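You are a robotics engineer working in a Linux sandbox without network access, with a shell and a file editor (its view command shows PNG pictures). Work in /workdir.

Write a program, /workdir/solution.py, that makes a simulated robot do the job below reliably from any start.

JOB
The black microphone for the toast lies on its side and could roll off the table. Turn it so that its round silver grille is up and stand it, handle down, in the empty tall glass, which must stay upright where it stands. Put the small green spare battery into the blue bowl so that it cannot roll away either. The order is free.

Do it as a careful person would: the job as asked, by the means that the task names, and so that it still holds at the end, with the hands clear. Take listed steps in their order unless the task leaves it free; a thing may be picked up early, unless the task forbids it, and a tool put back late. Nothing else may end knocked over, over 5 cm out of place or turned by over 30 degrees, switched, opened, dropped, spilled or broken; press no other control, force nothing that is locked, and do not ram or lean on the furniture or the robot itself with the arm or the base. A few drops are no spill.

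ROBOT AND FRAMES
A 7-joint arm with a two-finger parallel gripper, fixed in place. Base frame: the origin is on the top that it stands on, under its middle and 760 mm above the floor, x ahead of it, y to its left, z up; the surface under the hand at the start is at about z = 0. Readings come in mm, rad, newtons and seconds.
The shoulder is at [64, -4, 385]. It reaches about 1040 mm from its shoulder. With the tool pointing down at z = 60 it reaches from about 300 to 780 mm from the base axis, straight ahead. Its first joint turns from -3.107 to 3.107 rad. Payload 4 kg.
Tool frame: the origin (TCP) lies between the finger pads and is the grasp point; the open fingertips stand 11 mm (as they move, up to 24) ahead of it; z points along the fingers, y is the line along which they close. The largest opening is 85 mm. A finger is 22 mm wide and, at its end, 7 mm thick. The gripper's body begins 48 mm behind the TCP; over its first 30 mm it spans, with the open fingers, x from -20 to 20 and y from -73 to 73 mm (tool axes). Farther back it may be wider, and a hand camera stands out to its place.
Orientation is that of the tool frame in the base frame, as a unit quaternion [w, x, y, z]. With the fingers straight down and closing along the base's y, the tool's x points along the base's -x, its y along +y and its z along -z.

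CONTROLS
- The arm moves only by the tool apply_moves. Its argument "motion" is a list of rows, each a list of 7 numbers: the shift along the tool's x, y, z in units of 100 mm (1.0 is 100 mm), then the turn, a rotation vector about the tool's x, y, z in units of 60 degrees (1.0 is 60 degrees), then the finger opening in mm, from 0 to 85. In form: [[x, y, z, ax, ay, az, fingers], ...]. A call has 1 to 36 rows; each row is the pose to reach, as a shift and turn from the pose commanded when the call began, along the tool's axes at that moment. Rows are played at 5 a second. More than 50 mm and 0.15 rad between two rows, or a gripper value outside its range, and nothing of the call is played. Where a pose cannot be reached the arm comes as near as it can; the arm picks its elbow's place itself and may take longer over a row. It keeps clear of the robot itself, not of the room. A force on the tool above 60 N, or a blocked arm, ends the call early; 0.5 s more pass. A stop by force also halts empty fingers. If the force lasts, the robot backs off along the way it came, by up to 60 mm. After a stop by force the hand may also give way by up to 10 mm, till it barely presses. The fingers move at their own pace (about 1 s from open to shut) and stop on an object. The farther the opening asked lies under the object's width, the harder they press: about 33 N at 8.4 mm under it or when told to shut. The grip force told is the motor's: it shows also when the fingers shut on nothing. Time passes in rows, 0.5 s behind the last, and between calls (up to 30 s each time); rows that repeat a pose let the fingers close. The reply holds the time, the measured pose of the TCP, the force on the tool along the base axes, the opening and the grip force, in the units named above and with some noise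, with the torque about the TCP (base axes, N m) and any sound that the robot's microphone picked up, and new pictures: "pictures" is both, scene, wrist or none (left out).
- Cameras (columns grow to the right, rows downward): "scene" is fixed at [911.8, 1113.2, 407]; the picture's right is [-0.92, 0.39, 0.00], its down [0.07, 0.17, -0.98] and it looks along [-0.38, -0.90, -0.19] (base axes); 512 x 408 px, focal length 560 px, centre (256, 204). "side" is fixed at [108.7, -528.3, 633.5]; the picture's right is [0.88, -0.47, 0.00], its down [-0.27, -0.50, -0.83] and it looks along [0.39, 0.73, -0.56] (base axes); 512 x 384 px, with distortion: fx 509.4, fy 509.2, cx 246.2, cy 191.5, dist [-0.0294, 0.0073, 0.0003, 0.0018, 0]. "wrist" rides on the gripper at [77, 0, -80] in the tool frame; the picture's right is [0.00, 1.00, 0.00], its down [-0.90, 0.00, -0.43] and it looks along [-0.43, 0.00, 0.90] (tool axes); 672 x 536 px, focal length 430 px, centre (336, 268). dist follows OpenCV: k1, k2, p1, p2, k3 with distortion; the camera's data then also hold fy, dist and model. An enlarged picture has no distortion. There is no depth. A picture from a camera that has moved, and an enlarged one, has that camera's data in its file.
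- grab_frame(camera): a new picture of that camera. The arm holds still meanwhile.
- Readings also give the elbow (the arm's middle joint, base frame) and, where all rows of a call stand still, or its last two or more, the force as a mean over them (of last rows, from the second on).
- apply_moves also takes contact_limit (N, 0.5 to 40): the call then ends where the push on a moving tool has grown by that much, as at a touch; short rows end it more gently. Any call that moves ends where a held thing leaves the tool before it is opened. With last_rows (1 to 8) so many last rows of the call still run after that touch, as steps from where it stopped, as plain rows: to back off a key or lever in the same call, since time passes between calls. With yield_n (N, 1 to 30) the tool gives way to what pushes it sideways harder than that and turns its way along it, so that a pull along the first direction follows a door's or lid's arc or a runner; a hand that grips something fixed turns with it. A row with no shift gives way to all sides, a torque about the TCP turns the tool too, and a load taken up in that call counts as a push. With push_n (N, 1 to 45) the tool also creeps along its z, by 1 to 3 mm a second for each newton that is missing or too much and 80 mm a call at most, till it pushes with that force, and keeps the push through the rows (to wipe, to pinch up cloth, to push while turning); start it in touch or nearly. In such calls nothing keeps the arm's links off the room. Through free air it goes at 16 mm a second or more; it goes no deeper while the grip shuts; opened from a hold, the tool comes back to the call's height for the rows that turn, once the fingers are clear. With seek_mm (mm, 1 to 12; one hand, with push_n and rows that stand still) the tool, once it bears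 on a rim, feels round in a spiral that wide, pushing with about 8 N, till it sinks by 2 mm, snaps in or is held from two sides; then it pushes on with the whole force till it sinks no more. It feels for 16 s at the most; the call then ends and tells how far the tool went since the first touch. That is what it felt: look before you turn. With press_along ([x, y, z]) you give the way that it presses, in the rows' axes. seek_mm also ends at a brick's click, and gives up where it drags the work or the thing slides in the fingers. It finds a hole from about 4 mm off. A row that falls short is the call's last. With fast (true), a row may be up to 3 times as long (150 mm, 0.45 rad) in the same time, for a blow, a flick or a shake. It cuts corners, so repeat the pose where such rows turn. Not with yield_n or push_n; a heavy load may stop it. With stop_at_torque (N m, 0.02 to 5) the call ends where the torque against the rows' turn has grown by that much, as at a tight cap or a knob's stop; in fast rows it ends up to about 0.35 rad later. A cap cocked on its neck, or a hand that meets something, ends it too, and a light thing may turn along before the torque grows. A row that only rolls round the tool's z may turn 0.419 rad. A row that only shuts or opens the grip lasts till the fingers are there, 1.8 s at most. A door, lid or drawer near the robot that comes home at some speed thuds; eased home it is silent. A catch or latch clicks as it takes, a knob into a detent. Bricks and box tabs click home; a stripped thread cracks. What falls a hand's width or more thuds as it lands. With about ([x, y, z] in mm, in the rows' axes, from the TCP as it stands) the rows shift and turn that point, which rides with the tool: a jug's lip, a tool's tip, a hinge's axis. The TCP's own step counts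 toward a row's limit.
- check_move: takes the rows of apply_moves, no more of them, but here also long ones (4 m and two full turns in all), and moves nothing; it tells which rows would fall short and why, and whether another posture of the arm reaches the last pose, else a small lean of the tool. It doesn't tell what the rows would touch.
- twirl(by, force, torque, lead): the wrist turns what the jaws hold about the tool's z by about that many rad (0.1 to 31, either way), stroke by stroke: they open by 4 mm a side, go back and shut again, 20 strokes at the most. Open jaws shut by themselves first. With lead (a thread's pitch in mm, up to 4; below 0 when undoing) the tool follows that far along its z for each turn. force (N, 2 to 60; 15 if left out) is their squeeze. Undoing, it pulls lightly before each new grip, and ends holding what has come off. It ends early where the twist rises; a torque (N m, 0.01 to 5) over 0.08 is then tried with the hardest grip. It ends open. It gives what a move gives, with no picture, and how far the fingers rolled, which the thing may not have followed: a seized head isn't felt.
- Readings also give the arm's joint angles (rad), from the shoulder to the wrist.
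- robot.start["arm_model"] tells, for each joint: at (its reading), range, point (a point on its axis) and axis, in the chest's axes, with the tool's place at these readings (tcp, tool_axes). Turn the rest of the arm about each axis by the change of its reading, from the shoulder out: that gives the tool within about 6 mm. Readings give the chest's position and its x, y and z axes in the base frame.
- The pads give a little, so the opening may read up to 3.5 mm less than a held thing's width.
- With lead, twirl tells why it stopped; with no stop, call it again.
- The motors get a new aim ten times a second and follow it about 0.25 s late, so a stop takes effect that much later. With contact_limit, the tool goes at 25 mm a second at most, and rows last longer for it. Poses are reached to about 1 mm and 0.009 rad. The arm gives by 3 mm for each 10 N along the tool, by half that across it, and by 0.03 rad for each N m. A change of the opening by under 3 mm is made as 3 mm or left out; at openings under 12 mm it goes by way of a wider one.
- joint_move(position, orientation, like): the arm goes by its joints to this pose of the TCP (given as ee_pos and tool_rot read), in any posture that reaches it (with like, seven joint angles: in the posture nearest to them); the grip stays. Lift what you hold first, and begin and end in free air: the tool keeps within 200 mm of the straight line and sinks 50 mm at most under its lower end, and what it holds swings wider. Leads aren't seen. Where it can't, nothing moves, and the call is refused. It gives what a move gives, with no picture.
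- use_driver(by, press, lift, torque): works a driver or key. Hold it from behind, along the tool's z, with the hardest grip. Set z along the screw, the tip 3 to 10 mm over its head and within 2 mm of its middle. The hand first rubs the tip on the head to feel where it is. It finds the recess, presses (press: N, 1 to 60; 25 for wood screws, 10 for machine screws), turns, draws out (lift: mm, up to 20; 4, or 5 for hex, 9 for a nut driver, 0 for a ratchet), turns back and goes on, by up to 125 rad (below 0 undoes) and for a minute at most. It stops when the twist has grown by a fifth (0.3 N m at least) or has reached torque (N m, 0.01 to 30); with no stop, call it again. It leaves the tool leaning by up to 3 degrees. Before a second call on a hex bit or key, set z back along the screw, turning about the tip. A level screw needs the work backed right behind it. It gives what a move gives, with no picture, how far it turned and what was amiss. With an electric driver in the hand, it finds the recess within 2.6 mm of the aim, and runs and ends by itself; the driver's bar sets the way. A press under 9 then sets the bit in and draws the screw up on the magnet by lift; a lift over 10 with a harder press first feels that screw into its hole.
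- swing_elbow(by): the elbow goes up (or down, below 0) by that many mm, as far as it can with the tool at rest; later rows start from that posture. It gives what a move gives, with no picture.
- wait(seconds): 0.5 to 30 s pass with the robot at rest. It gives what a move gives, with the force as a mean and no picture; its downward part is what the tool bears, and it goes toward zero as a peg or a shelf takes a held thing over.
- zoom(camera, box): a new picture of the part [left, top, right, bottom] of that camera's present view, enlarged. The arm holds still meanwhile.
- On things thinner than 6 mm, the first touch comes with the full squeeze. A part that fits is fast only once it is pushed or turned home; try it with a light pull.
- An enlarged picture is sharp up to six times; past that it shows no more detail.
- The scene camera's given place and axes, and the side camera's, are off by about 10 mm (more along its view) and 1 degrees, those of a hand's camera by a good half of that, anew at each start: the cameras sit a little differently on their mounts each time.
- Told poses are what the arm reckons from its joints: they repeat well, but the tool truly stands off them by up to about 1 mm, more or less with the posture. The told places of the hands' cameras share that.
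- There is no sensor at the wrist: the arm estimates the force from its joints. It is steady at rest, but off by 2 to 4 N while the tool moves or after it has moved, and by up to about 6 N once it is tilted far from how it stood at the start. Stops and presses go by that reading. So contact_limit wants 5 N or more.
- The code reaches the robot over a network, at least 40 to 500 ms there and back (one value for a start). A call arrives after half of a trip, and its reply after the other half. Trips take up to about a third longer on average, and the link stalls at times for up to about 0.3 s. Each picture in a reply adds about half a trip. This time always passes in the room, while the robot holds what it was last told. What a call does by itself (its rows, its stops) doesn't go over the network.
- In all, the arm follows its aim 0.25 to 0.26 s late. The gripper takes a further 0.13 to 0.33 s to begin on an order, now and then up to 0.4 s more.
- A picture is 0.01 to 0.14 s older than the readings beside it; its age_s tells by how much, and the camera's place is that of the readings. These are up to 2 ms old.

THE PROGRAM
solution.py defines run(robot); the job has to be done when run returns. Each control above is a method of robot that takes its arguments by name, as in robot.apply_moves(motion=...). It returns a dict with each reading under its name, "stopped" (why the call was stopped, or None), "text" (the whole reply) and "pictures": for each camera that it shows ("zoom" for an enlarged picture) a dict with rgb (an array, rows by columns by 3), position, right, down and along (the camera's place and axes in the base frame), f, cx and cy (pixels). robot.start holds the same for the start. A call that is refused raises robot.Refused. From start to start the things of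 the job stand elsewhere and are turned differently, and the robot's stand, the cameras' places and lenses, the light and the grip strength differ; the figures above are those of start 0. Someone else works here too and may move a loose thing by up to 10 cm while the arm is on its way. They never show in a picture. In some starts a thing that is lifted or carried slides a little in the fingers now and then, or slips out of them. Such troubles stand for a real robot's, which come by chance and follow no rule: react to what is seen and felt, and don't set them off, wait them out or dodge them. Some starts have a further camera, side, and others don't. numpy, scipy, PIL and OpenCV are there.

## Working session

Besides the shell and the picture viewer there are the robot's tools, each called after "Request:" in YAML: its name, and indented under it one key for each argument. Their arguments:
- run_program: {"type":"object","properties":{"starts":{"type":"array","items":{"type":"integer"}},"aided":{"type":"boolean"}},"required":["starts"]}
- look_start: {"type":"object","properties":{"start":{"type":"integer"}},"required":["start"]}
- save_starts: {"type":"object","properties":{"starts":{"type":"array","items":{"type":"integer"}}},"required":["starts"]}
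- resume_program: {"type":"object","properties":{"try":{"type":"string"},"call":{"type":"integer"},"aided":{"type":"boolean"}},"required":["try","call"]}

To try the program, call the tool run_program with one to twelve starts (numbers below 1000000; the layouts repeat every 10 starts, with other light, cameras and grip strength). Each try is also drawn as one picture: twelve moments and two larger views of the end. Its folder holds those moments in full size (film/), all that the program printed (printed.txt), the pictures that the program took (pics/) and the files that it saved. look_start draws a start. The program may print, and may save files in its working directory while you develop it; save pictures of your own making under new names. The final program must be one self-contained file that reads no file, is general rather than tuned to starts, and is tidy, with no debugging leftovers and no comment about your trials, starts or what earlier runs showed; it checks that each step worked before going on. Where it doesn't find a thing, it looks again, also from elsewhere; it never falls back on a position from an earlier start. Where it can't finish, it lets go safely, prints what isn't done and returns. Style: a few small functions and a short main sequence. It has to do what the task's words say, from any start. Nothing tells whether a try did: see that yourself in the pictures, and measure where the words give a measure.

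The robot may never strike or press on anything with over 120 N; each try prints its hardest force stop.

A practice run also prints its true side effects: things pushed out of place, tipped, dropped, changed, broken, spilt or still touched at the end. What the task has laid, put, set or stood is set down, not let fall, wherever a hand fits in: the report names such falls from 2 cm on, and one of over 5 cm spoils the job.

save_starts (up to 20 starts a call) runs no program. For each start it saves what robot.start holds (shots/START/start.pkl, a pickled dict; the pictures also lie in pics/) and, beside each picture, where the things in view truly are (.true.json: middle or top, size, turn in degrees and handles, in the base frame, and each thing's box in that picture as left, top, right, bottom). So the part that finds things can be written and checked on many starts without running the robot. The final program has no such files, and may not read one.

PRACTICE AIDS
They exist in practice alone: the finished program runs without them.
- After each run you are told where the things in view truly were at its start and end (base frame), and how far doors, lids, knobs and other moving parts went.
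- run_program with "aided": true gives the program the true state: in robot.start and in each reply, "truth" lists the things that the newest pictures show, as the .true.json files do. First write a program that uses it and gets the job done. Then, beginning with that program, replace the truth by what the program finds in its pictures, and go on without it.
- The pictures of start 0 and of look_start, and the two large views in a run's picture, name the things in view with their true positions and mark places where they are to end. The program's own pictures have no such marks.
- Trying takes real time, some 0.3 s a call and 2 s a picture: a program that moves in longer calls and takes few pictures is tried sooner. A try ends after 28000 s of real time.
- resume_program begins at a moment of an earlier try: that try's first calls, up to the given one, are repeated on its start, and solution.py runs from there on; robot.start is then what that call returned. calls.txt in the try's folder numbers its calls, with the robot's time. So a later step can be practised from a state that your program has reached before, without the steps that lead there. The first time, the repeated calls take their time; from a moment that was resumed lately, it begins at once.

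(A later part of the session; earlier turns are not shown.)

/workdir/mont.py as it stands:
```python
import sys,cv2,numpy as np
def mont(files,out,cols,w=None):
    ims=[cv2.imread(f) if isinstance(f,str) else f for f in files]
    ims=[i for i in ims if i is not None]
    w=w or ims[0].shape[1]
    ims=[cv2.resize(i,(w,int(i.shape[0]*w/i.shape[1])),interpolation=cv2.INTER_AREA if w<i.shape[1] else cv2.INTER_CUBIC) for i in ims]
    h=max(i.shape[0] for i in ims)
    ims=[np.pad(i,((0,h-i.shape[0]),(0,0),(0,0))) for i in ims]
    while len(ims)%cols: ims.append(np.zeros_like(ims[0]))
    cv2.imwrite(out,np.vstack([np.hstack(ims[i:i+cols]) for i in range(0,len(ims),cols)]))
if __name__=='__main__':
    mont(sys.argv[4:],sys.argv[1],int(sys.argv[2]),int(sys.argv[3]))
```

Request:
run_program:
  starts: [100,101,102,103,104,105,106,107,108,109]

```text
start 100: the program ran to its end; ended at 142 s after 64 calls; force stops 0; side effects: none; picture: runs/012_start100/film.png
truly, at the start (base frame, mm): microphone middle [451.0, 209.0, 21.0], turned 180.0 degrees; glass top [341.0, 37.0, 11.0], turned -157.0 degrees; aa battery middle [547.0, -169.0, 7.0], turned 82.0 degrees; small bowl middle [670.0, 20.0, 31.0], turned -90.0 degrees; tall glass middle [341.0, 37.0, 68.0], turned -157.0 degrees; fork middle [650.0, -253.0, 6.0], turned 93.0 degrees
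truly, at the end (base frame, mm): microphone middle [341.0, 38.0, 120.0], turned -164.0 degrees; glass top [341.0, 37.0, 11.0], turned -157.0 degrees; aa battery middle [666.0, 25.0, 11.0], turned 2.0 degrees; small bowl middle [670.0, 20.0, 31.0], turned -90.0 degrees; tall glass middle [341.0, 37.0, 68.0], turned -157.0 degrees
Done: battery into the bowl.
Done: microphone into the glass.

start 101: the program ran to its end; ended at 152 s after 64 calls; force stops 0; side effects: none; picture: runs/012_start101/film.png
truly, at the start (base frame, mm): microphone middle [451.0, 159.0, 21.0], turned 180.0 degrees; glass top [515.0, -263.0, 11.0], turned 82.0 degrees; aa battery middle [514.0, -189.0, 7.0], turned 72.0 degrees; small bowl middle [670.0, -30.0, 31.0], turned -90.0 degrees; soup spoon middle [653.0, 370.0, 7.0], turned -90.0 degrees; fork middle [351.0, 369.0, 6.0], turned -88.0 degrees
truly, at the end (base frame, mm): microphone middle [517.0, -262.0, 120.0], turned 158.0 degrees; glass top [515.0, -263.0, 11.0], turned 82.0 degrees; aa battery middle [672.0, -26.0, 11.0], turned -49.0 degrees; small bowl middle [670.0, -30.0, 31.0], turned -90.0 degrees; tall glass middle [515.0, -263.0, 68.0], turned 82.0 degrees; fork middle [650.0, -303.0, 6.0], turned 93.0 degrees
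Done: battery into the bowl.
Done: microphone into the glass.

start 102: the program ran to its end; ended at 155 s after 64 calls; force stops 0; side effects: none; picture: runs/012_start102/film.png
truly, at the start (base frame, mm): microphone middle [171.0, 396.0, 21.0], turned -135.0 degrees; glass top [321.0, 174.0, 11.0], turned 18.0 degrees; aa battery middle [225.0, 182.0, 7.0], turned -106.0 degrees; small bowl middle [459.0, 417.0, 31.0], turned -45.0 degrees; tall glass middle [321.0, 174.0, 68.0], turned 18.0 degrees; fork middle [639.0, 210.0, 6.0], turned 138.0 degrees
truly, at the end (base frame, mm): microphone middle [320.0, 175.0, 120.0], turned -137.0 degrees; glass top [321.0, 174.0, 11.0], turned 18.0 degrees; aa battery middle [458.0, 409.0, 11.0], turned 46.0 degrees; small bowl middle [459.0, 417.0, 31.0], turned -45.0 degrees; tall glass middle [321.0, 174.0, 68.0], turned 18.0 degrees; fork middle [639.0, 210.0, 6.0], turned 138.0 degrees
Done: battery into the bowl.
Done: microphone into the glass.

start 103: the program ran to its end; ended at 139 s after 64 calls; force stops 0; side effects: none; picture: runs/012_start103/film.png
truly, at the start (base frame, mm): microphone middle [401.0, 159.0, 21.0], turned 180.0 degrees; glass top [398.0, -287.0, 11.0], turned 105.0 degrees; aa battery middle [513.0, 195.0, 7.0], turned 35.0 degrees; small bowl middle [620.0, -30.0, 31.0], turned -90.0 degrees; tall glass middle [398.0, -287.0, 68.0], turned 105.0 degrees; fork middle [600.0, -303.0, 6.0], turned 93.0 degrees
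truly, at the end (base frame, mm): microphone middle [396.0, -288.0, 120.0], turned 149.0 degrees; glass top [398.0, -287.0, 11.0], turned 105.0 degrees; aa battery middle [616.0, -21.0, 11.0], turned -3.0 degrees; small bowl middle [620.0, -30.0, 31.0], turned -90.0 degrees; tall glass middle [398.0, -287.0, 68.0], turned 105.0 degrees; fork middle [600.0, -303.0, 6.0], turned 93.0 degrees
Done: battery into the bowl.
Done: microphone into the glass.

start 104: the program ran to its end; ended at 173 s after 80 calls; force stops 0; side effects: none; picture: runs/012_start104/film.png
truly, at the start (base frame, mm): microphone middle [451.0, 159.0, 21.0], turned 180.0 degrees; glass top [567.0, -352.0, 11.0], turned 101.0 degrees; aa battery middle [424.0, -275.0, 7.0], turned -108.0 degrees; small bowl middle [670.0, -30.0, 31.0], turned -90.0 degrees; fork middle [350.0, 369.0, 6.0], turned -88.0 degrees
truly, at the end (base frame, mm): microphone middle [567.0, -353.0, 120.0], turned 139.0 degrees; glass top [567.0, -352.0, 11.0], turned 101.0 degrees; aa battery middle [678.0, -38.0, 11.0], turned 177.0 degrees; small bowl middle [670.0, -30.0, 31.0], turned -90.0 degrees; tall glass middle [567.0, -352.0, 68.0], turned 101.0 degrees; fork middle [650.0, -303.0, 6.0], turned 93.0 degrees
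Done: battery into the bowl.
Done: microphone into the glass.

start 105: the program ran to its end; ended at 137 s after 64 calls; force stops 0; side effects: none; picture: runs/012_start105/film.png
truly, at the start (base frame, mm): microphone middle [451.0, 159.0, 21.0], turned 180.0 degrees; glass top [480.0, -303.0, 11.0], turned -105.0 degrees; aa battery middle [449.0, -99.0, 7.0], turned -97.0 degrees; small bowl middle [670.0, -30.0, 31.0], turned -90.0 degrees; tall glass middle [480.0, -303.0, 68.0], turned -105.0 degrees; fork middle [650.0, -303.0, 6.0], turned 93.0 degrees
truly, at the end (base frame, mm): microphone middle [480.0, -303.0, 120.0], turned 153.0 degrees; glass top [480.0, -303.0, 11.0], turned -105.0 degrees; aa battery middle [677.0, -22.0, 11.0], turned 177.0 degrees; small bowl middle [670.0, -30.0, 31.0], turned -90.0 degrees; tall glass middle [480.0, -303.0, 68.0], turned -105.0 degrees; fork middle [650.0, -303.0, 6.0], turned 93.0 degrees
Done: battery into the bowl.
Done: microphone into the glass.

start 106: the program ran to its end; ended at 144 s after 64 calls; force stops 0; side effects: none; picture: runs/012_start106/film.png
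truly, at the start (base frame, mm): microphone middle [431.0, -206.0, 21.0], turned 135.0 degrees; glass top [131.0, -209.0, 11.0], turned -16.0 degrees; aa battery middle [159.0, -543.0, 7.0], turned 102.0 degrees; small bowl middle [453.0, -495.0, 31.0], turned -135.0 degrees; tall glass middle [131.0, -209.0, 68.0], turned -16.0 degrees; fork middle [246.0, -674.0, 6.0], turned 48.0 degrees
truly, at the end (base frame, mm): microphone middle [129.0, -211.0, 120.0], turned 118.0 degrees; glass top [131.0, -209.0, 11.0], turned -16.0 degrees; aa battery middle [451.0, -506.0, 11.0], turned 128.0 degrees; small bowl middle [453.0, -495.0, 31.0], turned -135.0 degrees; tall glass middle [131.0, -209.0, 68.0], turned -16.0 degrees
Done: battery into the bowl.
Done: microphone into the glass.

start 107: the program ran to its end; ended at 184 s after 78 calls; force stops 0; side effects: none; picture: runs/012_start107/film.png
truly, at the start (base frame, mm): microphone middle [431.0, -206.0, 21.0], turned 135.0 degrees; glass top [65.0, -255.0, 11.0], turned 82.0 degrees; aa battery middle [288.0, -536.0, 7.0], turned 62.0 degrees; small bowl middle [453.0, -495.0, 31.0], turned -135.0 degrees; tall glass middle [65.0, -255.0, 68.0], turned 82.0 degrees; fork middle [246.0, -674.0, 6.0], turned 48.0 degrees
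truly, at the end (base frame, mm): microphone middle [67.0, -254.0, 120.0], turned 100.0 degrees; glass top [65.0, -255.0, 11.0], turned 82.0 degrees; aa battery middle [444.0, -496.0, 11.0], turned -52.0 degrees; small bowl middle [453.0, -495.0, 31.0], turned -135.0 degrees; tall glass middle [65.0, -255.0, 68.0], turned 82.0 degrees
Done: battery into the bowl.
Done: microphone into the glass.

start 108: the program ran to its end; ended at 157 s after 64 calls; force stops 0; side effects: none; picture: runs/012_start108/film.png
truly, at the start (base frame, mm): microphone middle [401.0, 159.0, 21.0], turned 180.0 degrees; glass top [274.0, -146.0, 11.0], turned 45.0 degrees; aa battery middle [466.0, -268.0, 7.0], turned 25.0 degrees; small bowl middle [620.0, -30.0, 31.0], turned -90.0 degrees; soup spoon middle [603.0, 370.0, 7.0], turned -90.0 degrees; boiled egg half middle [799.0, 299.0, 17.0], turned -4.0 degrees; fork middle [301.0, 369.0, 6.0], turned -88.0 degrees; soup plate middle [798.0, 320.0, 24.0], turned -89.0 degrees; glass charger plate middle [800.0, 320.0, 10.0], turned 42.0 degrees; tall glass middle [274.0, -146.0, 68.0], turned 45.0 degrees
truly, at the end (base frame, mm): microphone middle [275.0, -145.0, 120.0], turned 155.0 degrees; glass top [274.0, -146.0, 11.0], turned 45.0 degrees; aa battery middle [617.0, -38.0, 11.0], turned -3.0 degrees; small bowl middle [620.0, -30.0, 31.0], turned -90.0 degrees; tall glass middle [274.0, -146.0, 68.0], turned 45.0 degrees
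Done: battery into the bowl.
Done: microphone into the glass.

start 109: the program ran to its end; ended at 140 s after 63 calls; force stops 0; side effects: none; picture: runs/012_start109/film.png
truly, at the start (base frame, mm): microphone middle [401.0, 209.0, 21.0], turned 180.0 degrees; glass top [471.0, -136.0, 11.0], turned 145.0 degrees; aa battery middle [461.0, 153.0, 7.0], turned -99.0 degrees; small bowl middle [620.0, 20.0, 31.0], turned -90.0 degrees; tall glass middle [471.0, -136.0, 68.0], turned 145.0 degrees; fork middle [600.0, -253.0, 6.0], turned 93.0 degrees; boiled egg half middle [780.0, -202.0, 17.0], turned -111.0 degrees; soup plate middle [800.0, -213.0, 24.0], turned 98.0 degrees; glass charger plate middle [800.0, -210.0, 10.0], turned -141.0 degrees; sausage slice middle [810.0, -236.0, 13.0], turned -90.0 degrees
truly, at the end (base frame, mm): microphone middle [468.0, -140.0, 120.0], turned 171.0 degrees; glass top [471.0, -136.0, 11.0], turned 146.0 degrees; aa battery middle [622.0, 20.0, 11.0], turned 92.0 degrees; small bowl middle [620.0, 20.0, 31.0], turned -90.0 degrees; tall glass middle [471.0, -136.0, 68.0], turned 146.0 degrees; fork middle [600.0, -253.0, 6.0], turned 93.0 degrees
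Done: battery into the bowl.
Done: microphone into the glass.
```

View /workdir/runs/012_start104/film.png

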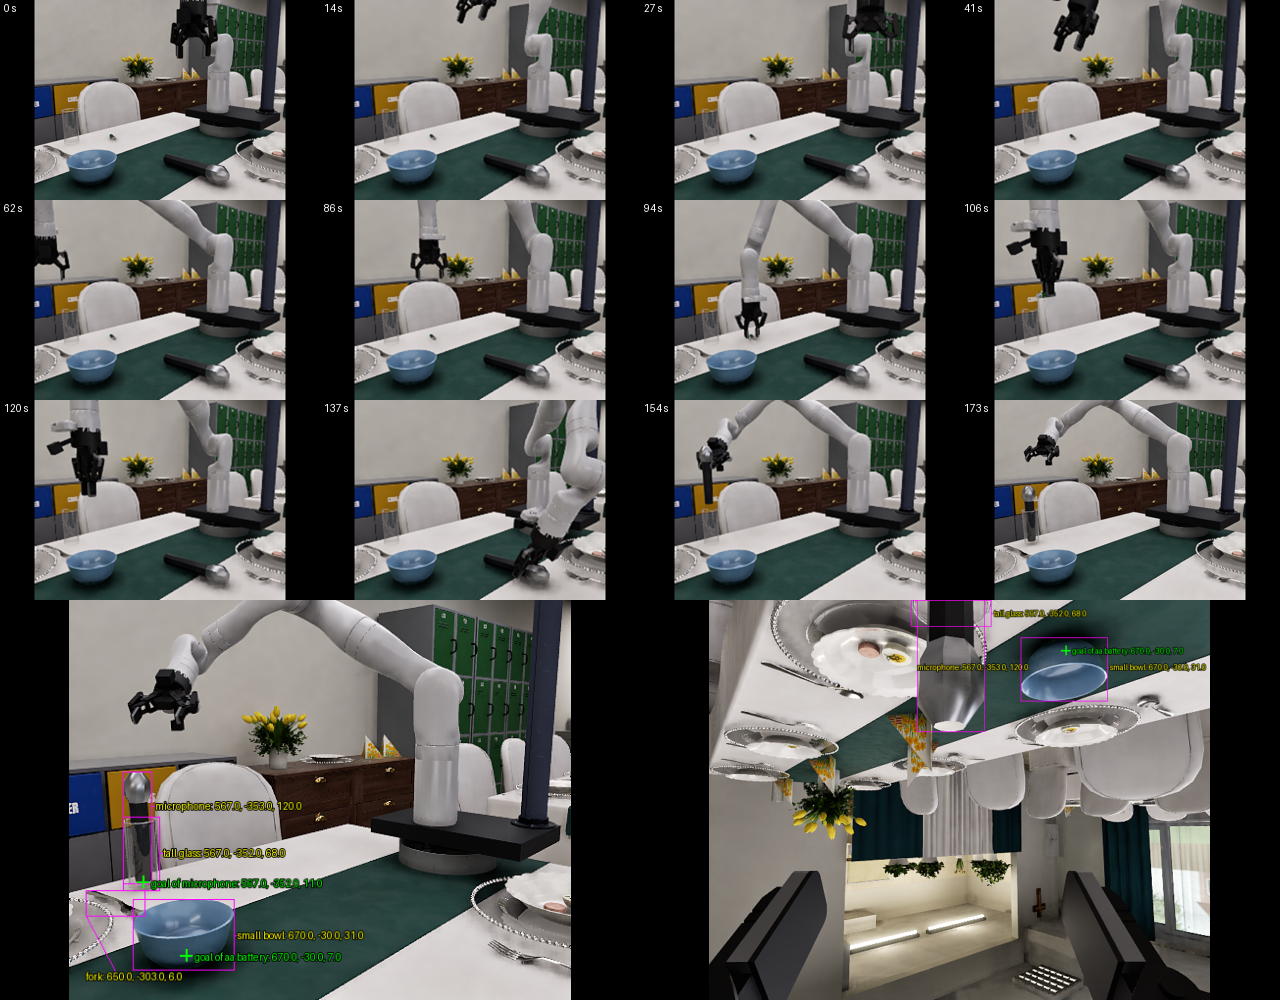

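View /workdir/runs/012_start107/film.png

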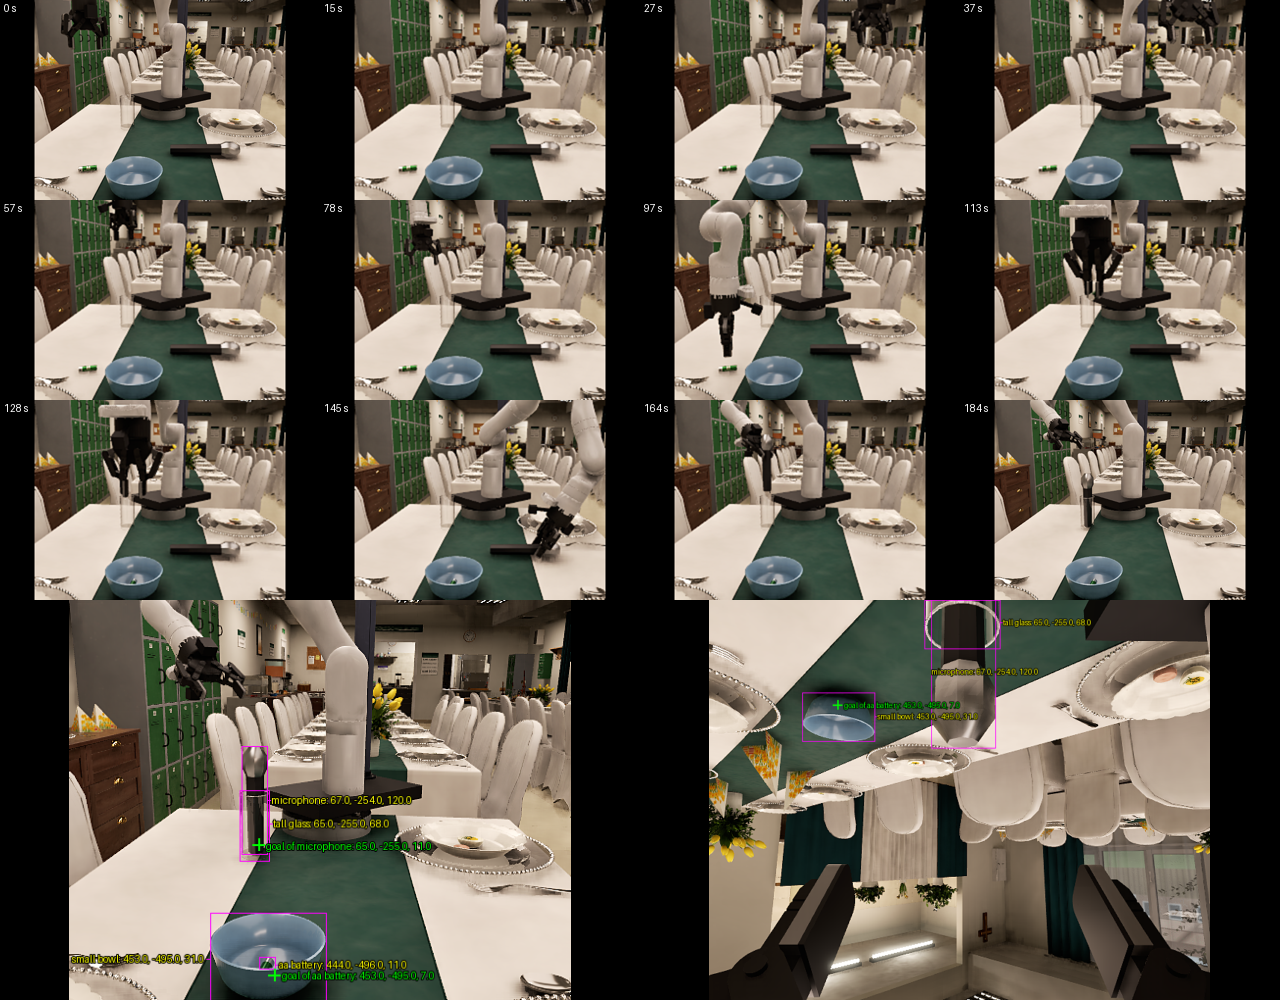

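```bash
cd /workdir && cp dev/main.py dev/main_v2.py; ls runs/012_start104; cut -c1-170 runs/012_start104/calls.txt | head -60
```

```text
calls.txt
film
film.png
pics
printed.txt
solution.py
1 1.0 s apply_moves
2 9.0 s joint_move
3 9.1 s grab_frame
4 11.6 s joint_move
5 11.7 s grab_frame
6 14.1 s joint_move
7 14.2 s grab_frame
8 16.7 s joint_move
9 16.8 s grab_frame
10 19.4 s joint_move
11 19.5 s grab_frame
12 27.5 s joint_move
13 27.6 s grab_frame
14 34.3 s joint_move
15 34.4 s grab_frame
16 36.8 s joint_move
17 36.9 s grab_frame
18 39.0 s joint_move
19 39.1 s grab_frame
20 41.4 s joint_move
21 41.5 s grab_frame
22 43.6 s joint_move
23 43.7 s grab_frame
24 46.1 s joint_move
25 46.2 s grab_frame
26 56.2 s joint_move
27 56.3 s grab_frame
28 62.3 s joint_move
29 62.4 s grab_frame
30 72.6 s joint_move
31 72.7 s grab_frame
32 86.4 s joint_move
33 88.2 s apply_moves
34 88.3 s grab_frame
35 89.9 s apply_moves
36 90.0 s grab_frame
37 91.3 s apply_moves
38 94.0 s apply_moves
39 95.5 s apply_moves
40 97.1 s apply_moves
41 99.3 s apply_moves
42 105.8 s joint_move
43 105.9 s grab_frame
44 107.9 s apply_moves
45 110.5 s apply_moves
46 113.4 s apply_moves
47 115.0 s wait
48 116.4 s apply_moves
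49 118.8 s apply_moves
50 120.2 s apply_moves
51 120.3 s grab_frame
52 128.4 s joint_move
53 130.2 s apply_moves
54 130.3 s grab_frame
55 132.1 s apply_moves
56 132.4 s grab_frame
57 134.0 s apply_moves
58 136.6 s apply_moves
59 138.4 s apply_moves
60 140.0 s apply_moves
```

Request:
run_program:
  starts: [31570,8821,47302,90213,5564,72845,13926,66107,24418,58739,381274,719352]

```text
start 31570: the program ran to its end; ended at 139 s after 64 calls; force stops 0; side effects: none; picture: runs/013_start31570/film.png
truly, at the start (base frame, mm): microphone middle [451.0, 209.0, 21.0], turned 180.0 degrees; glass top [341.0, 37.0, 11.0], turned -157.0 degrees; aa battery middle [547.0, -169.0, 7.0], turned 82.0 degrees; small bowl middle [670.0, 20.0, 31.0], turned -90.0 degrees; fork middle [351.0, 419.0, 6.0], turned -88.0 degrees; sausage slice middle [165.0, 347.0, 13.0], turned -90.0 degrees; soup plate middle [148.0, 371.0, 24.0], turned -1.0 degrees; glass charger plate middle [150.0, 370.0, 10.0], turned 96.0 degrees; boiled egg half middle [129.0, 373.0, 17.0], turned -98.0 degrees; soup spoon middle [653.0, 420.0, 7.0], turned -90.0 degrees; tall glass middle [341.0, 37.0, 68.0], turned -157.0 degrees
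truly, at the end (base frame, mm): microphone middle [342.0, 36.0, 120.0], turned -163.0 degrees; glass top [341.0, 37.0, 11.0], turned -157.0 degrees; aa battery middle [666.0, 12.0, 11.0], turned 2.0 degrees; small bowl middle [670.0, 20.0, 31.0], turned -90.0 degrees; tall glass middle [341.0, 37.0, 68.0], turned -157.0 degrees
Done: battery into the bowl.
Done: microphone into the glass.

start 8821: the program ran to its end; ended at 133 s after 64 calls; force stops 0; side effects: none; picture: runs/013_start8821/film.png
truly, at the start (base frame, mm): microphone middle [451.0, 159.0, 21.0], turned 180.0 degrees; glass top [515.0, -263.0, 11.0], turned 82.0 degrees; aa battery middle [514.0, -189.0, 7.0], turned 72.0 degrees; small bowl middle [670.0, -30.0, 31.0], turned -90.0 degrees; tall glass middle [515.0, -263.0, 68.0], turned 82.0 degrees; fork middle [650.0, -303.0, 6.0], turned 93.0 degrees
truly, at the end (base frame, mm): microphone middle [516.0, -262.0, 120.0], turned 158.0 degrees; glass top [515.0, -263.0, 11.0], turned 82.0 degrees; aa battery middle [664.0, -30.0, 11.0], turned -49.0 degrees; small bowl middle [670.0, -30.0, 31.0], turned -90.0 degrees; tall glass middle [515.0, -263.0, 68.0], turned 82.0 degrees; fork middle [650.0, -303.0, 6.0], turned 93.0 degrees
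Done: battery into the bowl.
Done: microphone into the glass.

start 47302: the program ran to its end; ended at 216 s after 91 calls; force stops 0; side effects: none; picture: runs/013_start47302/film.png
truly, at the start (base frame, mm): microphone middle [171.0, 396.0, 21.0], turned -135.0 degrees; glass top [321.0, 174.0, 11.0], turned 18.0 degrees; aa battery middle [225.0, 182.0, 7.0], turned -106.0 degrees; small bowl middle [459.0, 417.0, 31.0], turned -45.0 degrees; fork middle [-48.0, 473.0, 6.0], turned -43.0 degrees; soup spoon middle [164.0, 688.0, 7.0], turned -45.0 degrees; sausage slice middle [-128.0, 291.0, 13.0], turned -45.0 degrees; soup plate middle [-158.0, 296.0, 24.0], turned 44.0 degrees; tall glass middle [321.0, 174.0, 68.0], turned 18.0 degrees; glass charger plate middle [-156.0, 297.0, 10.0], turned 141.0 degrees; boiled egg half middle [-173.0, 284.0, 17.0], turned -53.0 degrees
truly, at the end (base frame, mm): microphone middle [324.0, 171.0, 120.0], turned -137.0 degrees; glass top [321.0, 174.0, 11.0], turned 18.0 degrees; aa battery middle [457.0, 409.0, 11.0], turned 47.0 degrees; small bowl middle [459.0, 417.0, 31.0], turned -45.0 degrees; tall glass middle [321.0, 174.0, 68.0], turned 18.0 degrees; fork middle [639.0, 210.0, 6.0], turned 138.0 degrees
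Setback: the hand did not arrive: out of reach.
Done: battery into the bowl.
Done: microphone into the glass.

start 90213: the program ran to its end; ended at 148 s after 64 calls; force stops 0; side effects: none; picture: runs/013_start90213/film.png
truly, at the start (base frame, mm): microphone middle [401.0, 159.0, 21.0], turned 180.0 degrees; glass top [398.0, -287.0, 11.0], turned 105.0 degrees; aa battery middle [513.0, 195.0, 7.0], turned 35.0 degrees; small bowl middle [620.0, -30.0, 31.0], turned -90.0 degrees; fork middle [301.0, 369.0, 6.0], turned -88.0 degrees; soup spoon middle [603.0, 370.0, 7.0], turned -90.0 degrees
truly, at the end (base frame, mm): microphone middle [392.0, -294.0, 120.0], turned 149.0 degrees; glass top [397.0, -288.0, 11.0], turned 104.0 degrees; aa battery middle [618.0, -23.0, 11.0], turned -3.0 degrees; small bowl middle [620.0, -30.0, 31.0], turned -90.0 degrees; tall glass middle [397.0, -288.0, 68.0], turned 104.0 degrees; fork middle [600.0, -303.0, 6.0], turned 93.0 degrees
Done: battery into the bowl.
Done: microphone into the glass.

start 5564: the program ran to its end; ended at 175 s after 78 calls; force stops 0; side effects: none; picture: runs/013_start5564/film.png
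truly, at the start (base frame, mm): microphone middle [451.0, 159.0, 21.0], turned 180.0 degrees; glass top [567.0, -352.0, 11.0], turned 101.0 degrees; aa battery middle [424.0, -275.0, 7.0], turned -108.0 degrees; small bowl middle [670.0, -30.0, 31.0], turned -90.0 degrees; fork middle [650.0, -303.0, 6.0], turned 93.0 degrees; tall glass middle [567.0, -352.0, 68.0], turned 101.0 degrees
truly, at the end (base frame, mm): microphone middle [566.0, -353.0, 120.0], turned 139.0 degrees; glass top [567.0, -352.0, 11.0], turned 101.0 degrees; aa battery middle [678.0, -23.0, 11.0], turned 177.0 degrees; small bowl middle [670.0, -30.0, 31.0], turned -90.0 degrees; tall glass middle [567.0, -352.0, 68.0], turned 101.0 degrees; fork middle [650.0, -303.0, 6.0], turned 93.0 degrees
Done: battery into the bowl.
Done: microphone into the glass.

start 72845: the program ran to its end; ended at 146 s after 64 calls; force stops 0; side effects: none; picture: runs/013_start72845/film.png
truly, at the start (base frame, mm): microphone middle [451.0, 159.0, 21.0], turned 180.0 degrees; glass top [480.0, -303.0, 11.0], turned -105.0 degrees; aa battery middle [449.0, -99.0, 7.0], turned -97.0 degrees; small bowl middle [670.0, -30.0, 31.0], turned -90.0 degrees
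truly, at the end (base frame, mm): microphone middle [475.0, -311.0, 120.0], turned 153.0 degrees; glass top [479.0, -304.0, 11.0], turned -104.0 degrees; aa battery middle [677.0, -24.0, 11.0], turned 177.0 degrees; small bowl middle [670.0, -30.0, 31.0], turned -90.0 degrees; tall glass middle [479.0, -304.0, 68.0], turned -104.0 degrees; fork middle [650.0, -303.0, 6.0], turned 93.0 degrees
Done: battery into the bowl.
Done: microphone into the glass.

start 13926: the program ran to its end; ended at 157 s after 64 calls; force stops 0; side effects: none; picture: runs/013_start13926/film.png
truly, at the start (base frame, mm): microphone middle [431.0, -206.0, 21.0], turned 135.0 degrees; glass top [131.0, -209.0, 11.0], turned -16.0 degrees; aa battery middle [159.0, -543.0, 7.0], turned 102.0 degrees; small bowl middle [453.0, -495.0, 31.0], turned -135.0 degrees; tall glass middle [131.0, -209.0, 68.0], turned -16.0 degrees; fork middle [246.0, -674.0, 6.0], turned 48.0 degrees
truly, at the end (base frame, mm): microphone middle [131.0, -209.0, 120.0], turned 118.0 degrees; glass top [131.0, -209.0, 11.0], turned -16.0 degrees; aa battery middle [465.0, -495.0, 11.0], turned 129.0 degrees; small bowl middle [453.0, -495.0, 31.0], turned -135.0 degrees; tall glass middle [131.0, -209.0, 68.0], turned -16.0 degrees
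Done: battery into the bowl.
Done: microphone into the glass.

start 66107: the program ran to its end; ended at 180 s after 78 calls; force stops 0; side effects: none; picture: runs/013_start66107/film.png
truly, at the start (base frame, mm): microphone middle [431.0, -206.0, 21.0], turned 135.0 degrees; glass top [65.0, -255.0, 11.0], turned 82.0 degrees; aa battery middle [288.0, -536.0, 7.0], turned 62.0 degrees; small bowl middle [453.0, -495.0, 31.0], turned -135.0 degrees; tall glass middle [65.0, -255.0, 68.0], turned 82.0 degrees; fork middle [246.0, -674.0, 6.0], turned 48.0 degrees
truly, at the end (base frame, mm): microphone middle [63.0, -255.0, 120.0], turned 101.0 degrees; glass top [65.0, -255.0, 11.0], turned 82.0 degrees; aa battery middle [456.0, -487.0, 11.0], turned -52.0 degrees; small bowl middle [453.0, -495.0, 31.0], turned -135.0 degrees; tall glass middle [65.0, -255.0, 68.0], turned 82.0 degrees
Done: battery into the bowl.
Done: microphone into the glass.

start 24418: the program ran to its end; ended at 141 s after 64 calls; force stops 0; side effects: none; picture: runs/013_start24418/film.png
truly, at the start (base frame, mm): microphone middle [401.0, 159.0, 21.0], turned 180.0 degrees; glass top [274.0, -146.0, 11.0], turned 45.0 degrees; aa battery middle [466.0, -268.0, 7.0], turned 25.0 degrees; small bowl middle [620.0, -30.0, 31.0], turned -90.0 degrees; fork middle [600.0, -303.0, 6.0], turned 93.0 degrees; boiled egg half middle [780.0, -252.0, 17.0], turned -111.0 degrees; soup plate middle [800.0, -263.0, 24.0], turned 98.0 degrees; glass charger plate middle [800.0, -260.0, 10.0], turned -141.0 degrees; tall glass middle [274.0, -146.0, 68.0], turned 45.0 degrees; sausage slice middle [810.0, -286.0, 13.0], turned -90.0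 degrees
truly, at the end (base frame, mm): microphone middle [274.0, -143.0, 120.0], turned 155.0 degrees; glass top [274.0, -146.0, 11.0], turned 45.0 degrees; aa battery middle [616.0, -37.0, 11.0], turned -3.0 degrees; small bowl middle [620.0, -30.0, 31.0], turned -90.0 degrees; tall glass middle [274.0, -146.0, 68.0], turned 45.0 degrees
Done: battery into the bowl.
Done: microphone into the glass.

start 58739: the program ran to its end; ended at 141 s after 63 calls; force stops 0; side effects: none; picture: runs/013_start58739/film.png
truly, at the start (base frame, mm): microphone middle [401.0, 209.0, 21.0], turned 180.0 degrees; glass top [471.0, -136.0, 11.0], turned 145.0 degrees; aa battery middle [461.0, 153.0, 7.0], turned -99.0 degrees; small bowl middle [620.0, 20.0, 31.0], turned -90.0 degrees; soup spoon middle [603.0, 420.0, 7.0], turned -90.0 degrees; fork middle [301.0, 419.0, 6.0], turned -88.0 degrees; boiled egg half middle [799.0, 349.0, 17.0], turned -4.0 degrees; soup plate middle [798.0, 370.0, 24.0], turned -89.0 degrees; glass charger plate middle [800.0, 370.0, 10.0], turned 42.0 degrees; sausage slice middle [822.0, 387.0, 13.0], turned -90.0 degrees
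truly, at the end (base frame, mm): microphone middle [470.0, -138.0, 120.0], turned 171.0 degrees; glass top [471.0, -136.0, 11.0], turned 145.0 degrees; aa battery middle [629.0, 20.0, 11.0], turned 93.0 degrees; small bowl middle [620.0, 20.0, 31.0], turned -90.0 degrees; tall glass middle [471.0, -136.0, 68.0], turned 145.0 degrees; fork middle [600.0, -253.0, 6.0], turned 93.0 degrees
Done: battery into the bowl.
Done: microphone into the glass.

start 381274: the program ran to its end; ended at 147 s after 64 calls; force stops 0; side effects: none; picture: runs/013_start381274/film.png
truly, at the start (base frame, mm): microphone middle [451.0, 159.0, 21.0], turned 180.0 degrees; glass top [567.0, -352.0, 11.0], turned 101.0 degrees; aa battery middle [424.0, -275.0, 7.0], turned -108.0 degrees; small bowl middle [670.0, -30.0, 31.0], turned -90.0 degrees; fork middle [351.0, 369.0, 6.0], turned -88.0 degrees; soup spoon middle [653.0, 370.0, 7.0], turned -90.0 degrees
truly, at the end (base frame, mm): microphone middle [568.0, -348.0, 120.0], turned 155.0 degrees; glass top [567.0, -352.0, 11.0], turned 101.0 degrees; aa battery middle [677.0, -38.0, 11.0], turned 177.0 degrees; small bowl middle [670.0, -30.0, 31.0], turned -90.0 degrees; tall glass middle [567.0, -352.0, 68.0], turned 101.0 degrees; fork middle [650.0, -303.0, 6.0], turned 93.0 degrees
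Done: battery into the bowl.
Done: microphone into the glass.

start 719352: the program ran to its end; ended at 155 s after 64 calls; force stops 0; side effects: none; picture: runs/013_start719352/film.png
truly, at the start (base frame, mm): microphone middle [171.0, 396.0, 21.0], turned -135.0 degrees; glass top [321.0, 174.0, 11.0], turned 18.0 degrees; aa battery middle [225.0, 182.0, 7.0], turned -106.0 degrees; small bowl middle [459.0, 417.0, 31.0], turned -45.0 degrees; tall glass middle [321.0, 174.0, 68.0], turned 18.0 degrees; fork middle [639.0, 210.0, 6.0], turned 138.0 degrees; boiled egg half middle [730.0, 374.0, 17.0], turned -66.0 degrees
truly, at the end (base frame, mm): microphone middle [319.0, 175.0, 120.0], turned -137.0 degrees; glass top [321.0, 174.0, 11.0], turned 18.0 degrees; aa battery middle [462.0, 402.0, 11.0], turned 46.0 degrees; small bowl middle [459.0, 417.0, 31.0], turned -45.0 degrees; tall glass middle [321.0, 174.0, 68.0], turned 18.0 degrees; fork middle [639.0, 210.0, 6.0], turned 138.0 degrees
Done: battery into the bowl.
Done: microphone into the glass.
```

```bash
cd /workdir && cat dev/main.py dev/hooks.py > solution.py; cat dev/t22.py; cat dev/d2.py
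```

```text
from d2 import *
for n,L in logs(sys.argv[1]):
    print(n)
    for i,e in enumerate(L):
        if any(k in e['tag'] for k in('carry_to','lower_into_glass')):
            v=e['view']; t=e['T'].get('microphone')
            try: sl,end=S.measure_hold(v)
            except S.Setback as x: print('  ',i,x); continue
            ax=np.array([np.cos(sl),0,np.sin(sl)])
            c=(np.array(t['centre'])-v.tool.position)@v.tool.rotation
            d=c-end
            print('  ',i,e['tag'][:22].ljust(22),'%.1f'%np.degrees(sl),end,'true centre',c,'along %.1f perp %.1f y %.1f'%(d@ax,d@np.array([-ax[2],0,ax[0]]),d[1]),t['tilt'], 'open',e['opening'])
    print('   glass',L[-1]['T']['glass']['top'],'mic',L[-1]['T']['microphone']['centre'],'mount',e['mount'])
import pickle,glob,sys,numpy as np,cv2
sys.path.insert(0,'/workdir'); sys.path.insert(0,'/workdir/dev')
from mont import mont
import main as S
np.set_printoptions(precision=2,suppress=True,linewidth=220)
def logs(pat):
    for d in sorted(glob.glob('/workdir/runs/'+pat)):
        try: L=pickle.load(open(d+'/log2.pkl','rb'))
        except FileNotFoundError: continue
        for e in L:
            c=S.Camera(); c.mount=e['mount']; c.gain=e['gain']
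            e['view']=S.View(e['picture'],c,S.Pose(*e['tool']),e['opening'])
        yield d.split('/')[-1],L
if __name__=='__main__':
    out=[]
    for pat in sys.argv[3].split(','):
      for n,L in logs(pat):
        for k in sys.argv[4:]:
            try: idx=[int(k)%len(L)]
            except ValueError: idx=[i for i,e in enumerate(L) if k in e['tag']]
            for i in idx:
                im=L[i]['picture']['rgb'][...,::-1].copy(); cv2.putText(im,n[4:]+' %d'%i,(5,25),0,.8,(0,0,255),2); out.append(im)
    mont(out,'/workdir/v/a.png',int(sys.argv[1]),int(sys.argv[2]))
```

Request:
run_program:
  starts: [47302,90213,72845]
  aided: true

```text
start 47302: the program ran to its end; ended at 155 s after 64 calls; force stops 0; side effects: none; picture: runs/014_start47302/film.png
truly, at the start (base frame, mm): microphone middle [171.0, 396.0, 21.0], turned -135.0 degrees; glass top [321.0, 174.0, 11.0], turned 18.0 degrees; aa battery middle [225.0, 182.0, 7.0], turned -106.0 degrees; small bowl middle [459.0, 417.0, 31.0], turned -45.0 degrees; fork middle [-48.0, 473.0, 6.0], turned -43.0 degrees; soup spoon middle [164.0, 688.0, 7.0], turned -45.0 degrees; sausage slice middle [-128.0, 291.0, 13.0], turned -45.0 degrees; soup plate middle [-158.0, 296.0, 24.0], turned 44.0 degrees; tall glass middle [321.0, 174.0, 68.0], turned 18.0 degrees; glass charger plate middle [-156.0, 297.0, 10.0], turned 141.0 degrees; boiled egg half middle [-173.0, 284.0, 17.0], turned -53.0 degrees
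truly, at the end (base frame, mm): microphone middle [321.0, 172.0, 120.0], turned -137.0 degrees; glass top [321.0, 174.0, 11.0], turned 18.0 degrees; aa battery middle [452.0, 411.0, 11.0], turned 46.0 degrees; small bowl middle [459.0, 417.0, 31.0], turned -45.0 degrees; tall glass middle [321.0, 174.0, 68.0], turned 18.0 degrees; fork middle [639.0, 210.0, 6.0], turned 138.0 degrees
Done: battery into the bowl.
Done: microphone into the glass.

start 90213: the program ran to its end; ended at 148 s after 64 calls; force stops 0; side effects: none; picture: runs/014_start90213/film.png
truly, at the start (base frame, mm): microphone middle [401.0, 159.0, 21.0], turned 180.0 degrees; glass top [398.0, -287.0, 11.0], turned 105.0 degrees; aa battery middle [513.0, 195.0, 7.0], turned 35.0 degrees; small bowl middle [620.0, -30.0, 31.0], turned -90.0 degrees; fork middle [301.0, 369.0, 6.0], turned -88.0 degrees; soup spoon middle [603.0, 370.0, 7.0], turned -90.0 degrees
truly, at the end (base frame, mm): microphone middle [400.0, -288.0, 120.0], turned 149.0 degrees; glass top [398.0, -287.0, 11.0], turned 105.0 degrees; aa battery middle [618.0, -22.0, 11.0], turned -3.0 degrees; small bowl middle [620.0, -30.0, 31.0], turned -90.0 degrees; tall glass middle [398.0, -287.0, 68.0], turned 105.0 degrees; fork middle [600.0, -303.0, 6.0], turned 93.0 degrees
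Done: battery into the bowl.
Done: microphone into the glass.

start 72845: the program ran to its end; ended at 147 s after 64 calls; force stops 0; side effects: none; picture: runs/014_start72845/film.png
truly, at the start (base frame, mm): microphone middle [451.0, 159.0, 21.0], turned 180.0 degrees; glass top [480.0, -303.0, 11.0], turned -105.0 degrees; aa battery middle [449.0, -99.0, 7.0], turned -97.0 degrees; small bowl middle [670.0, -30.0, 31.0], turned -90.0 degrees
truly, at the end (base frame, mm): microphone middle [477.0, -309.0, 120.0], turned 153.0 degrees; glass top [480.0, -303.0, 11.0], turned -105.0 degrees; aa battery middle [677.0, -39.0, 11.0], turned 177.0 degrees; small bowl middle [670.0, -30.0, 31.0], turned -90.0 degrees; tall glass middle [480.0, -303.0, 68.0], turned -105.0 degrees; fork middle [650.0, -303.0, 6.0], turned 93.0 degrees
Done: battery into the bowl.
Done: microphone into the glass.
```

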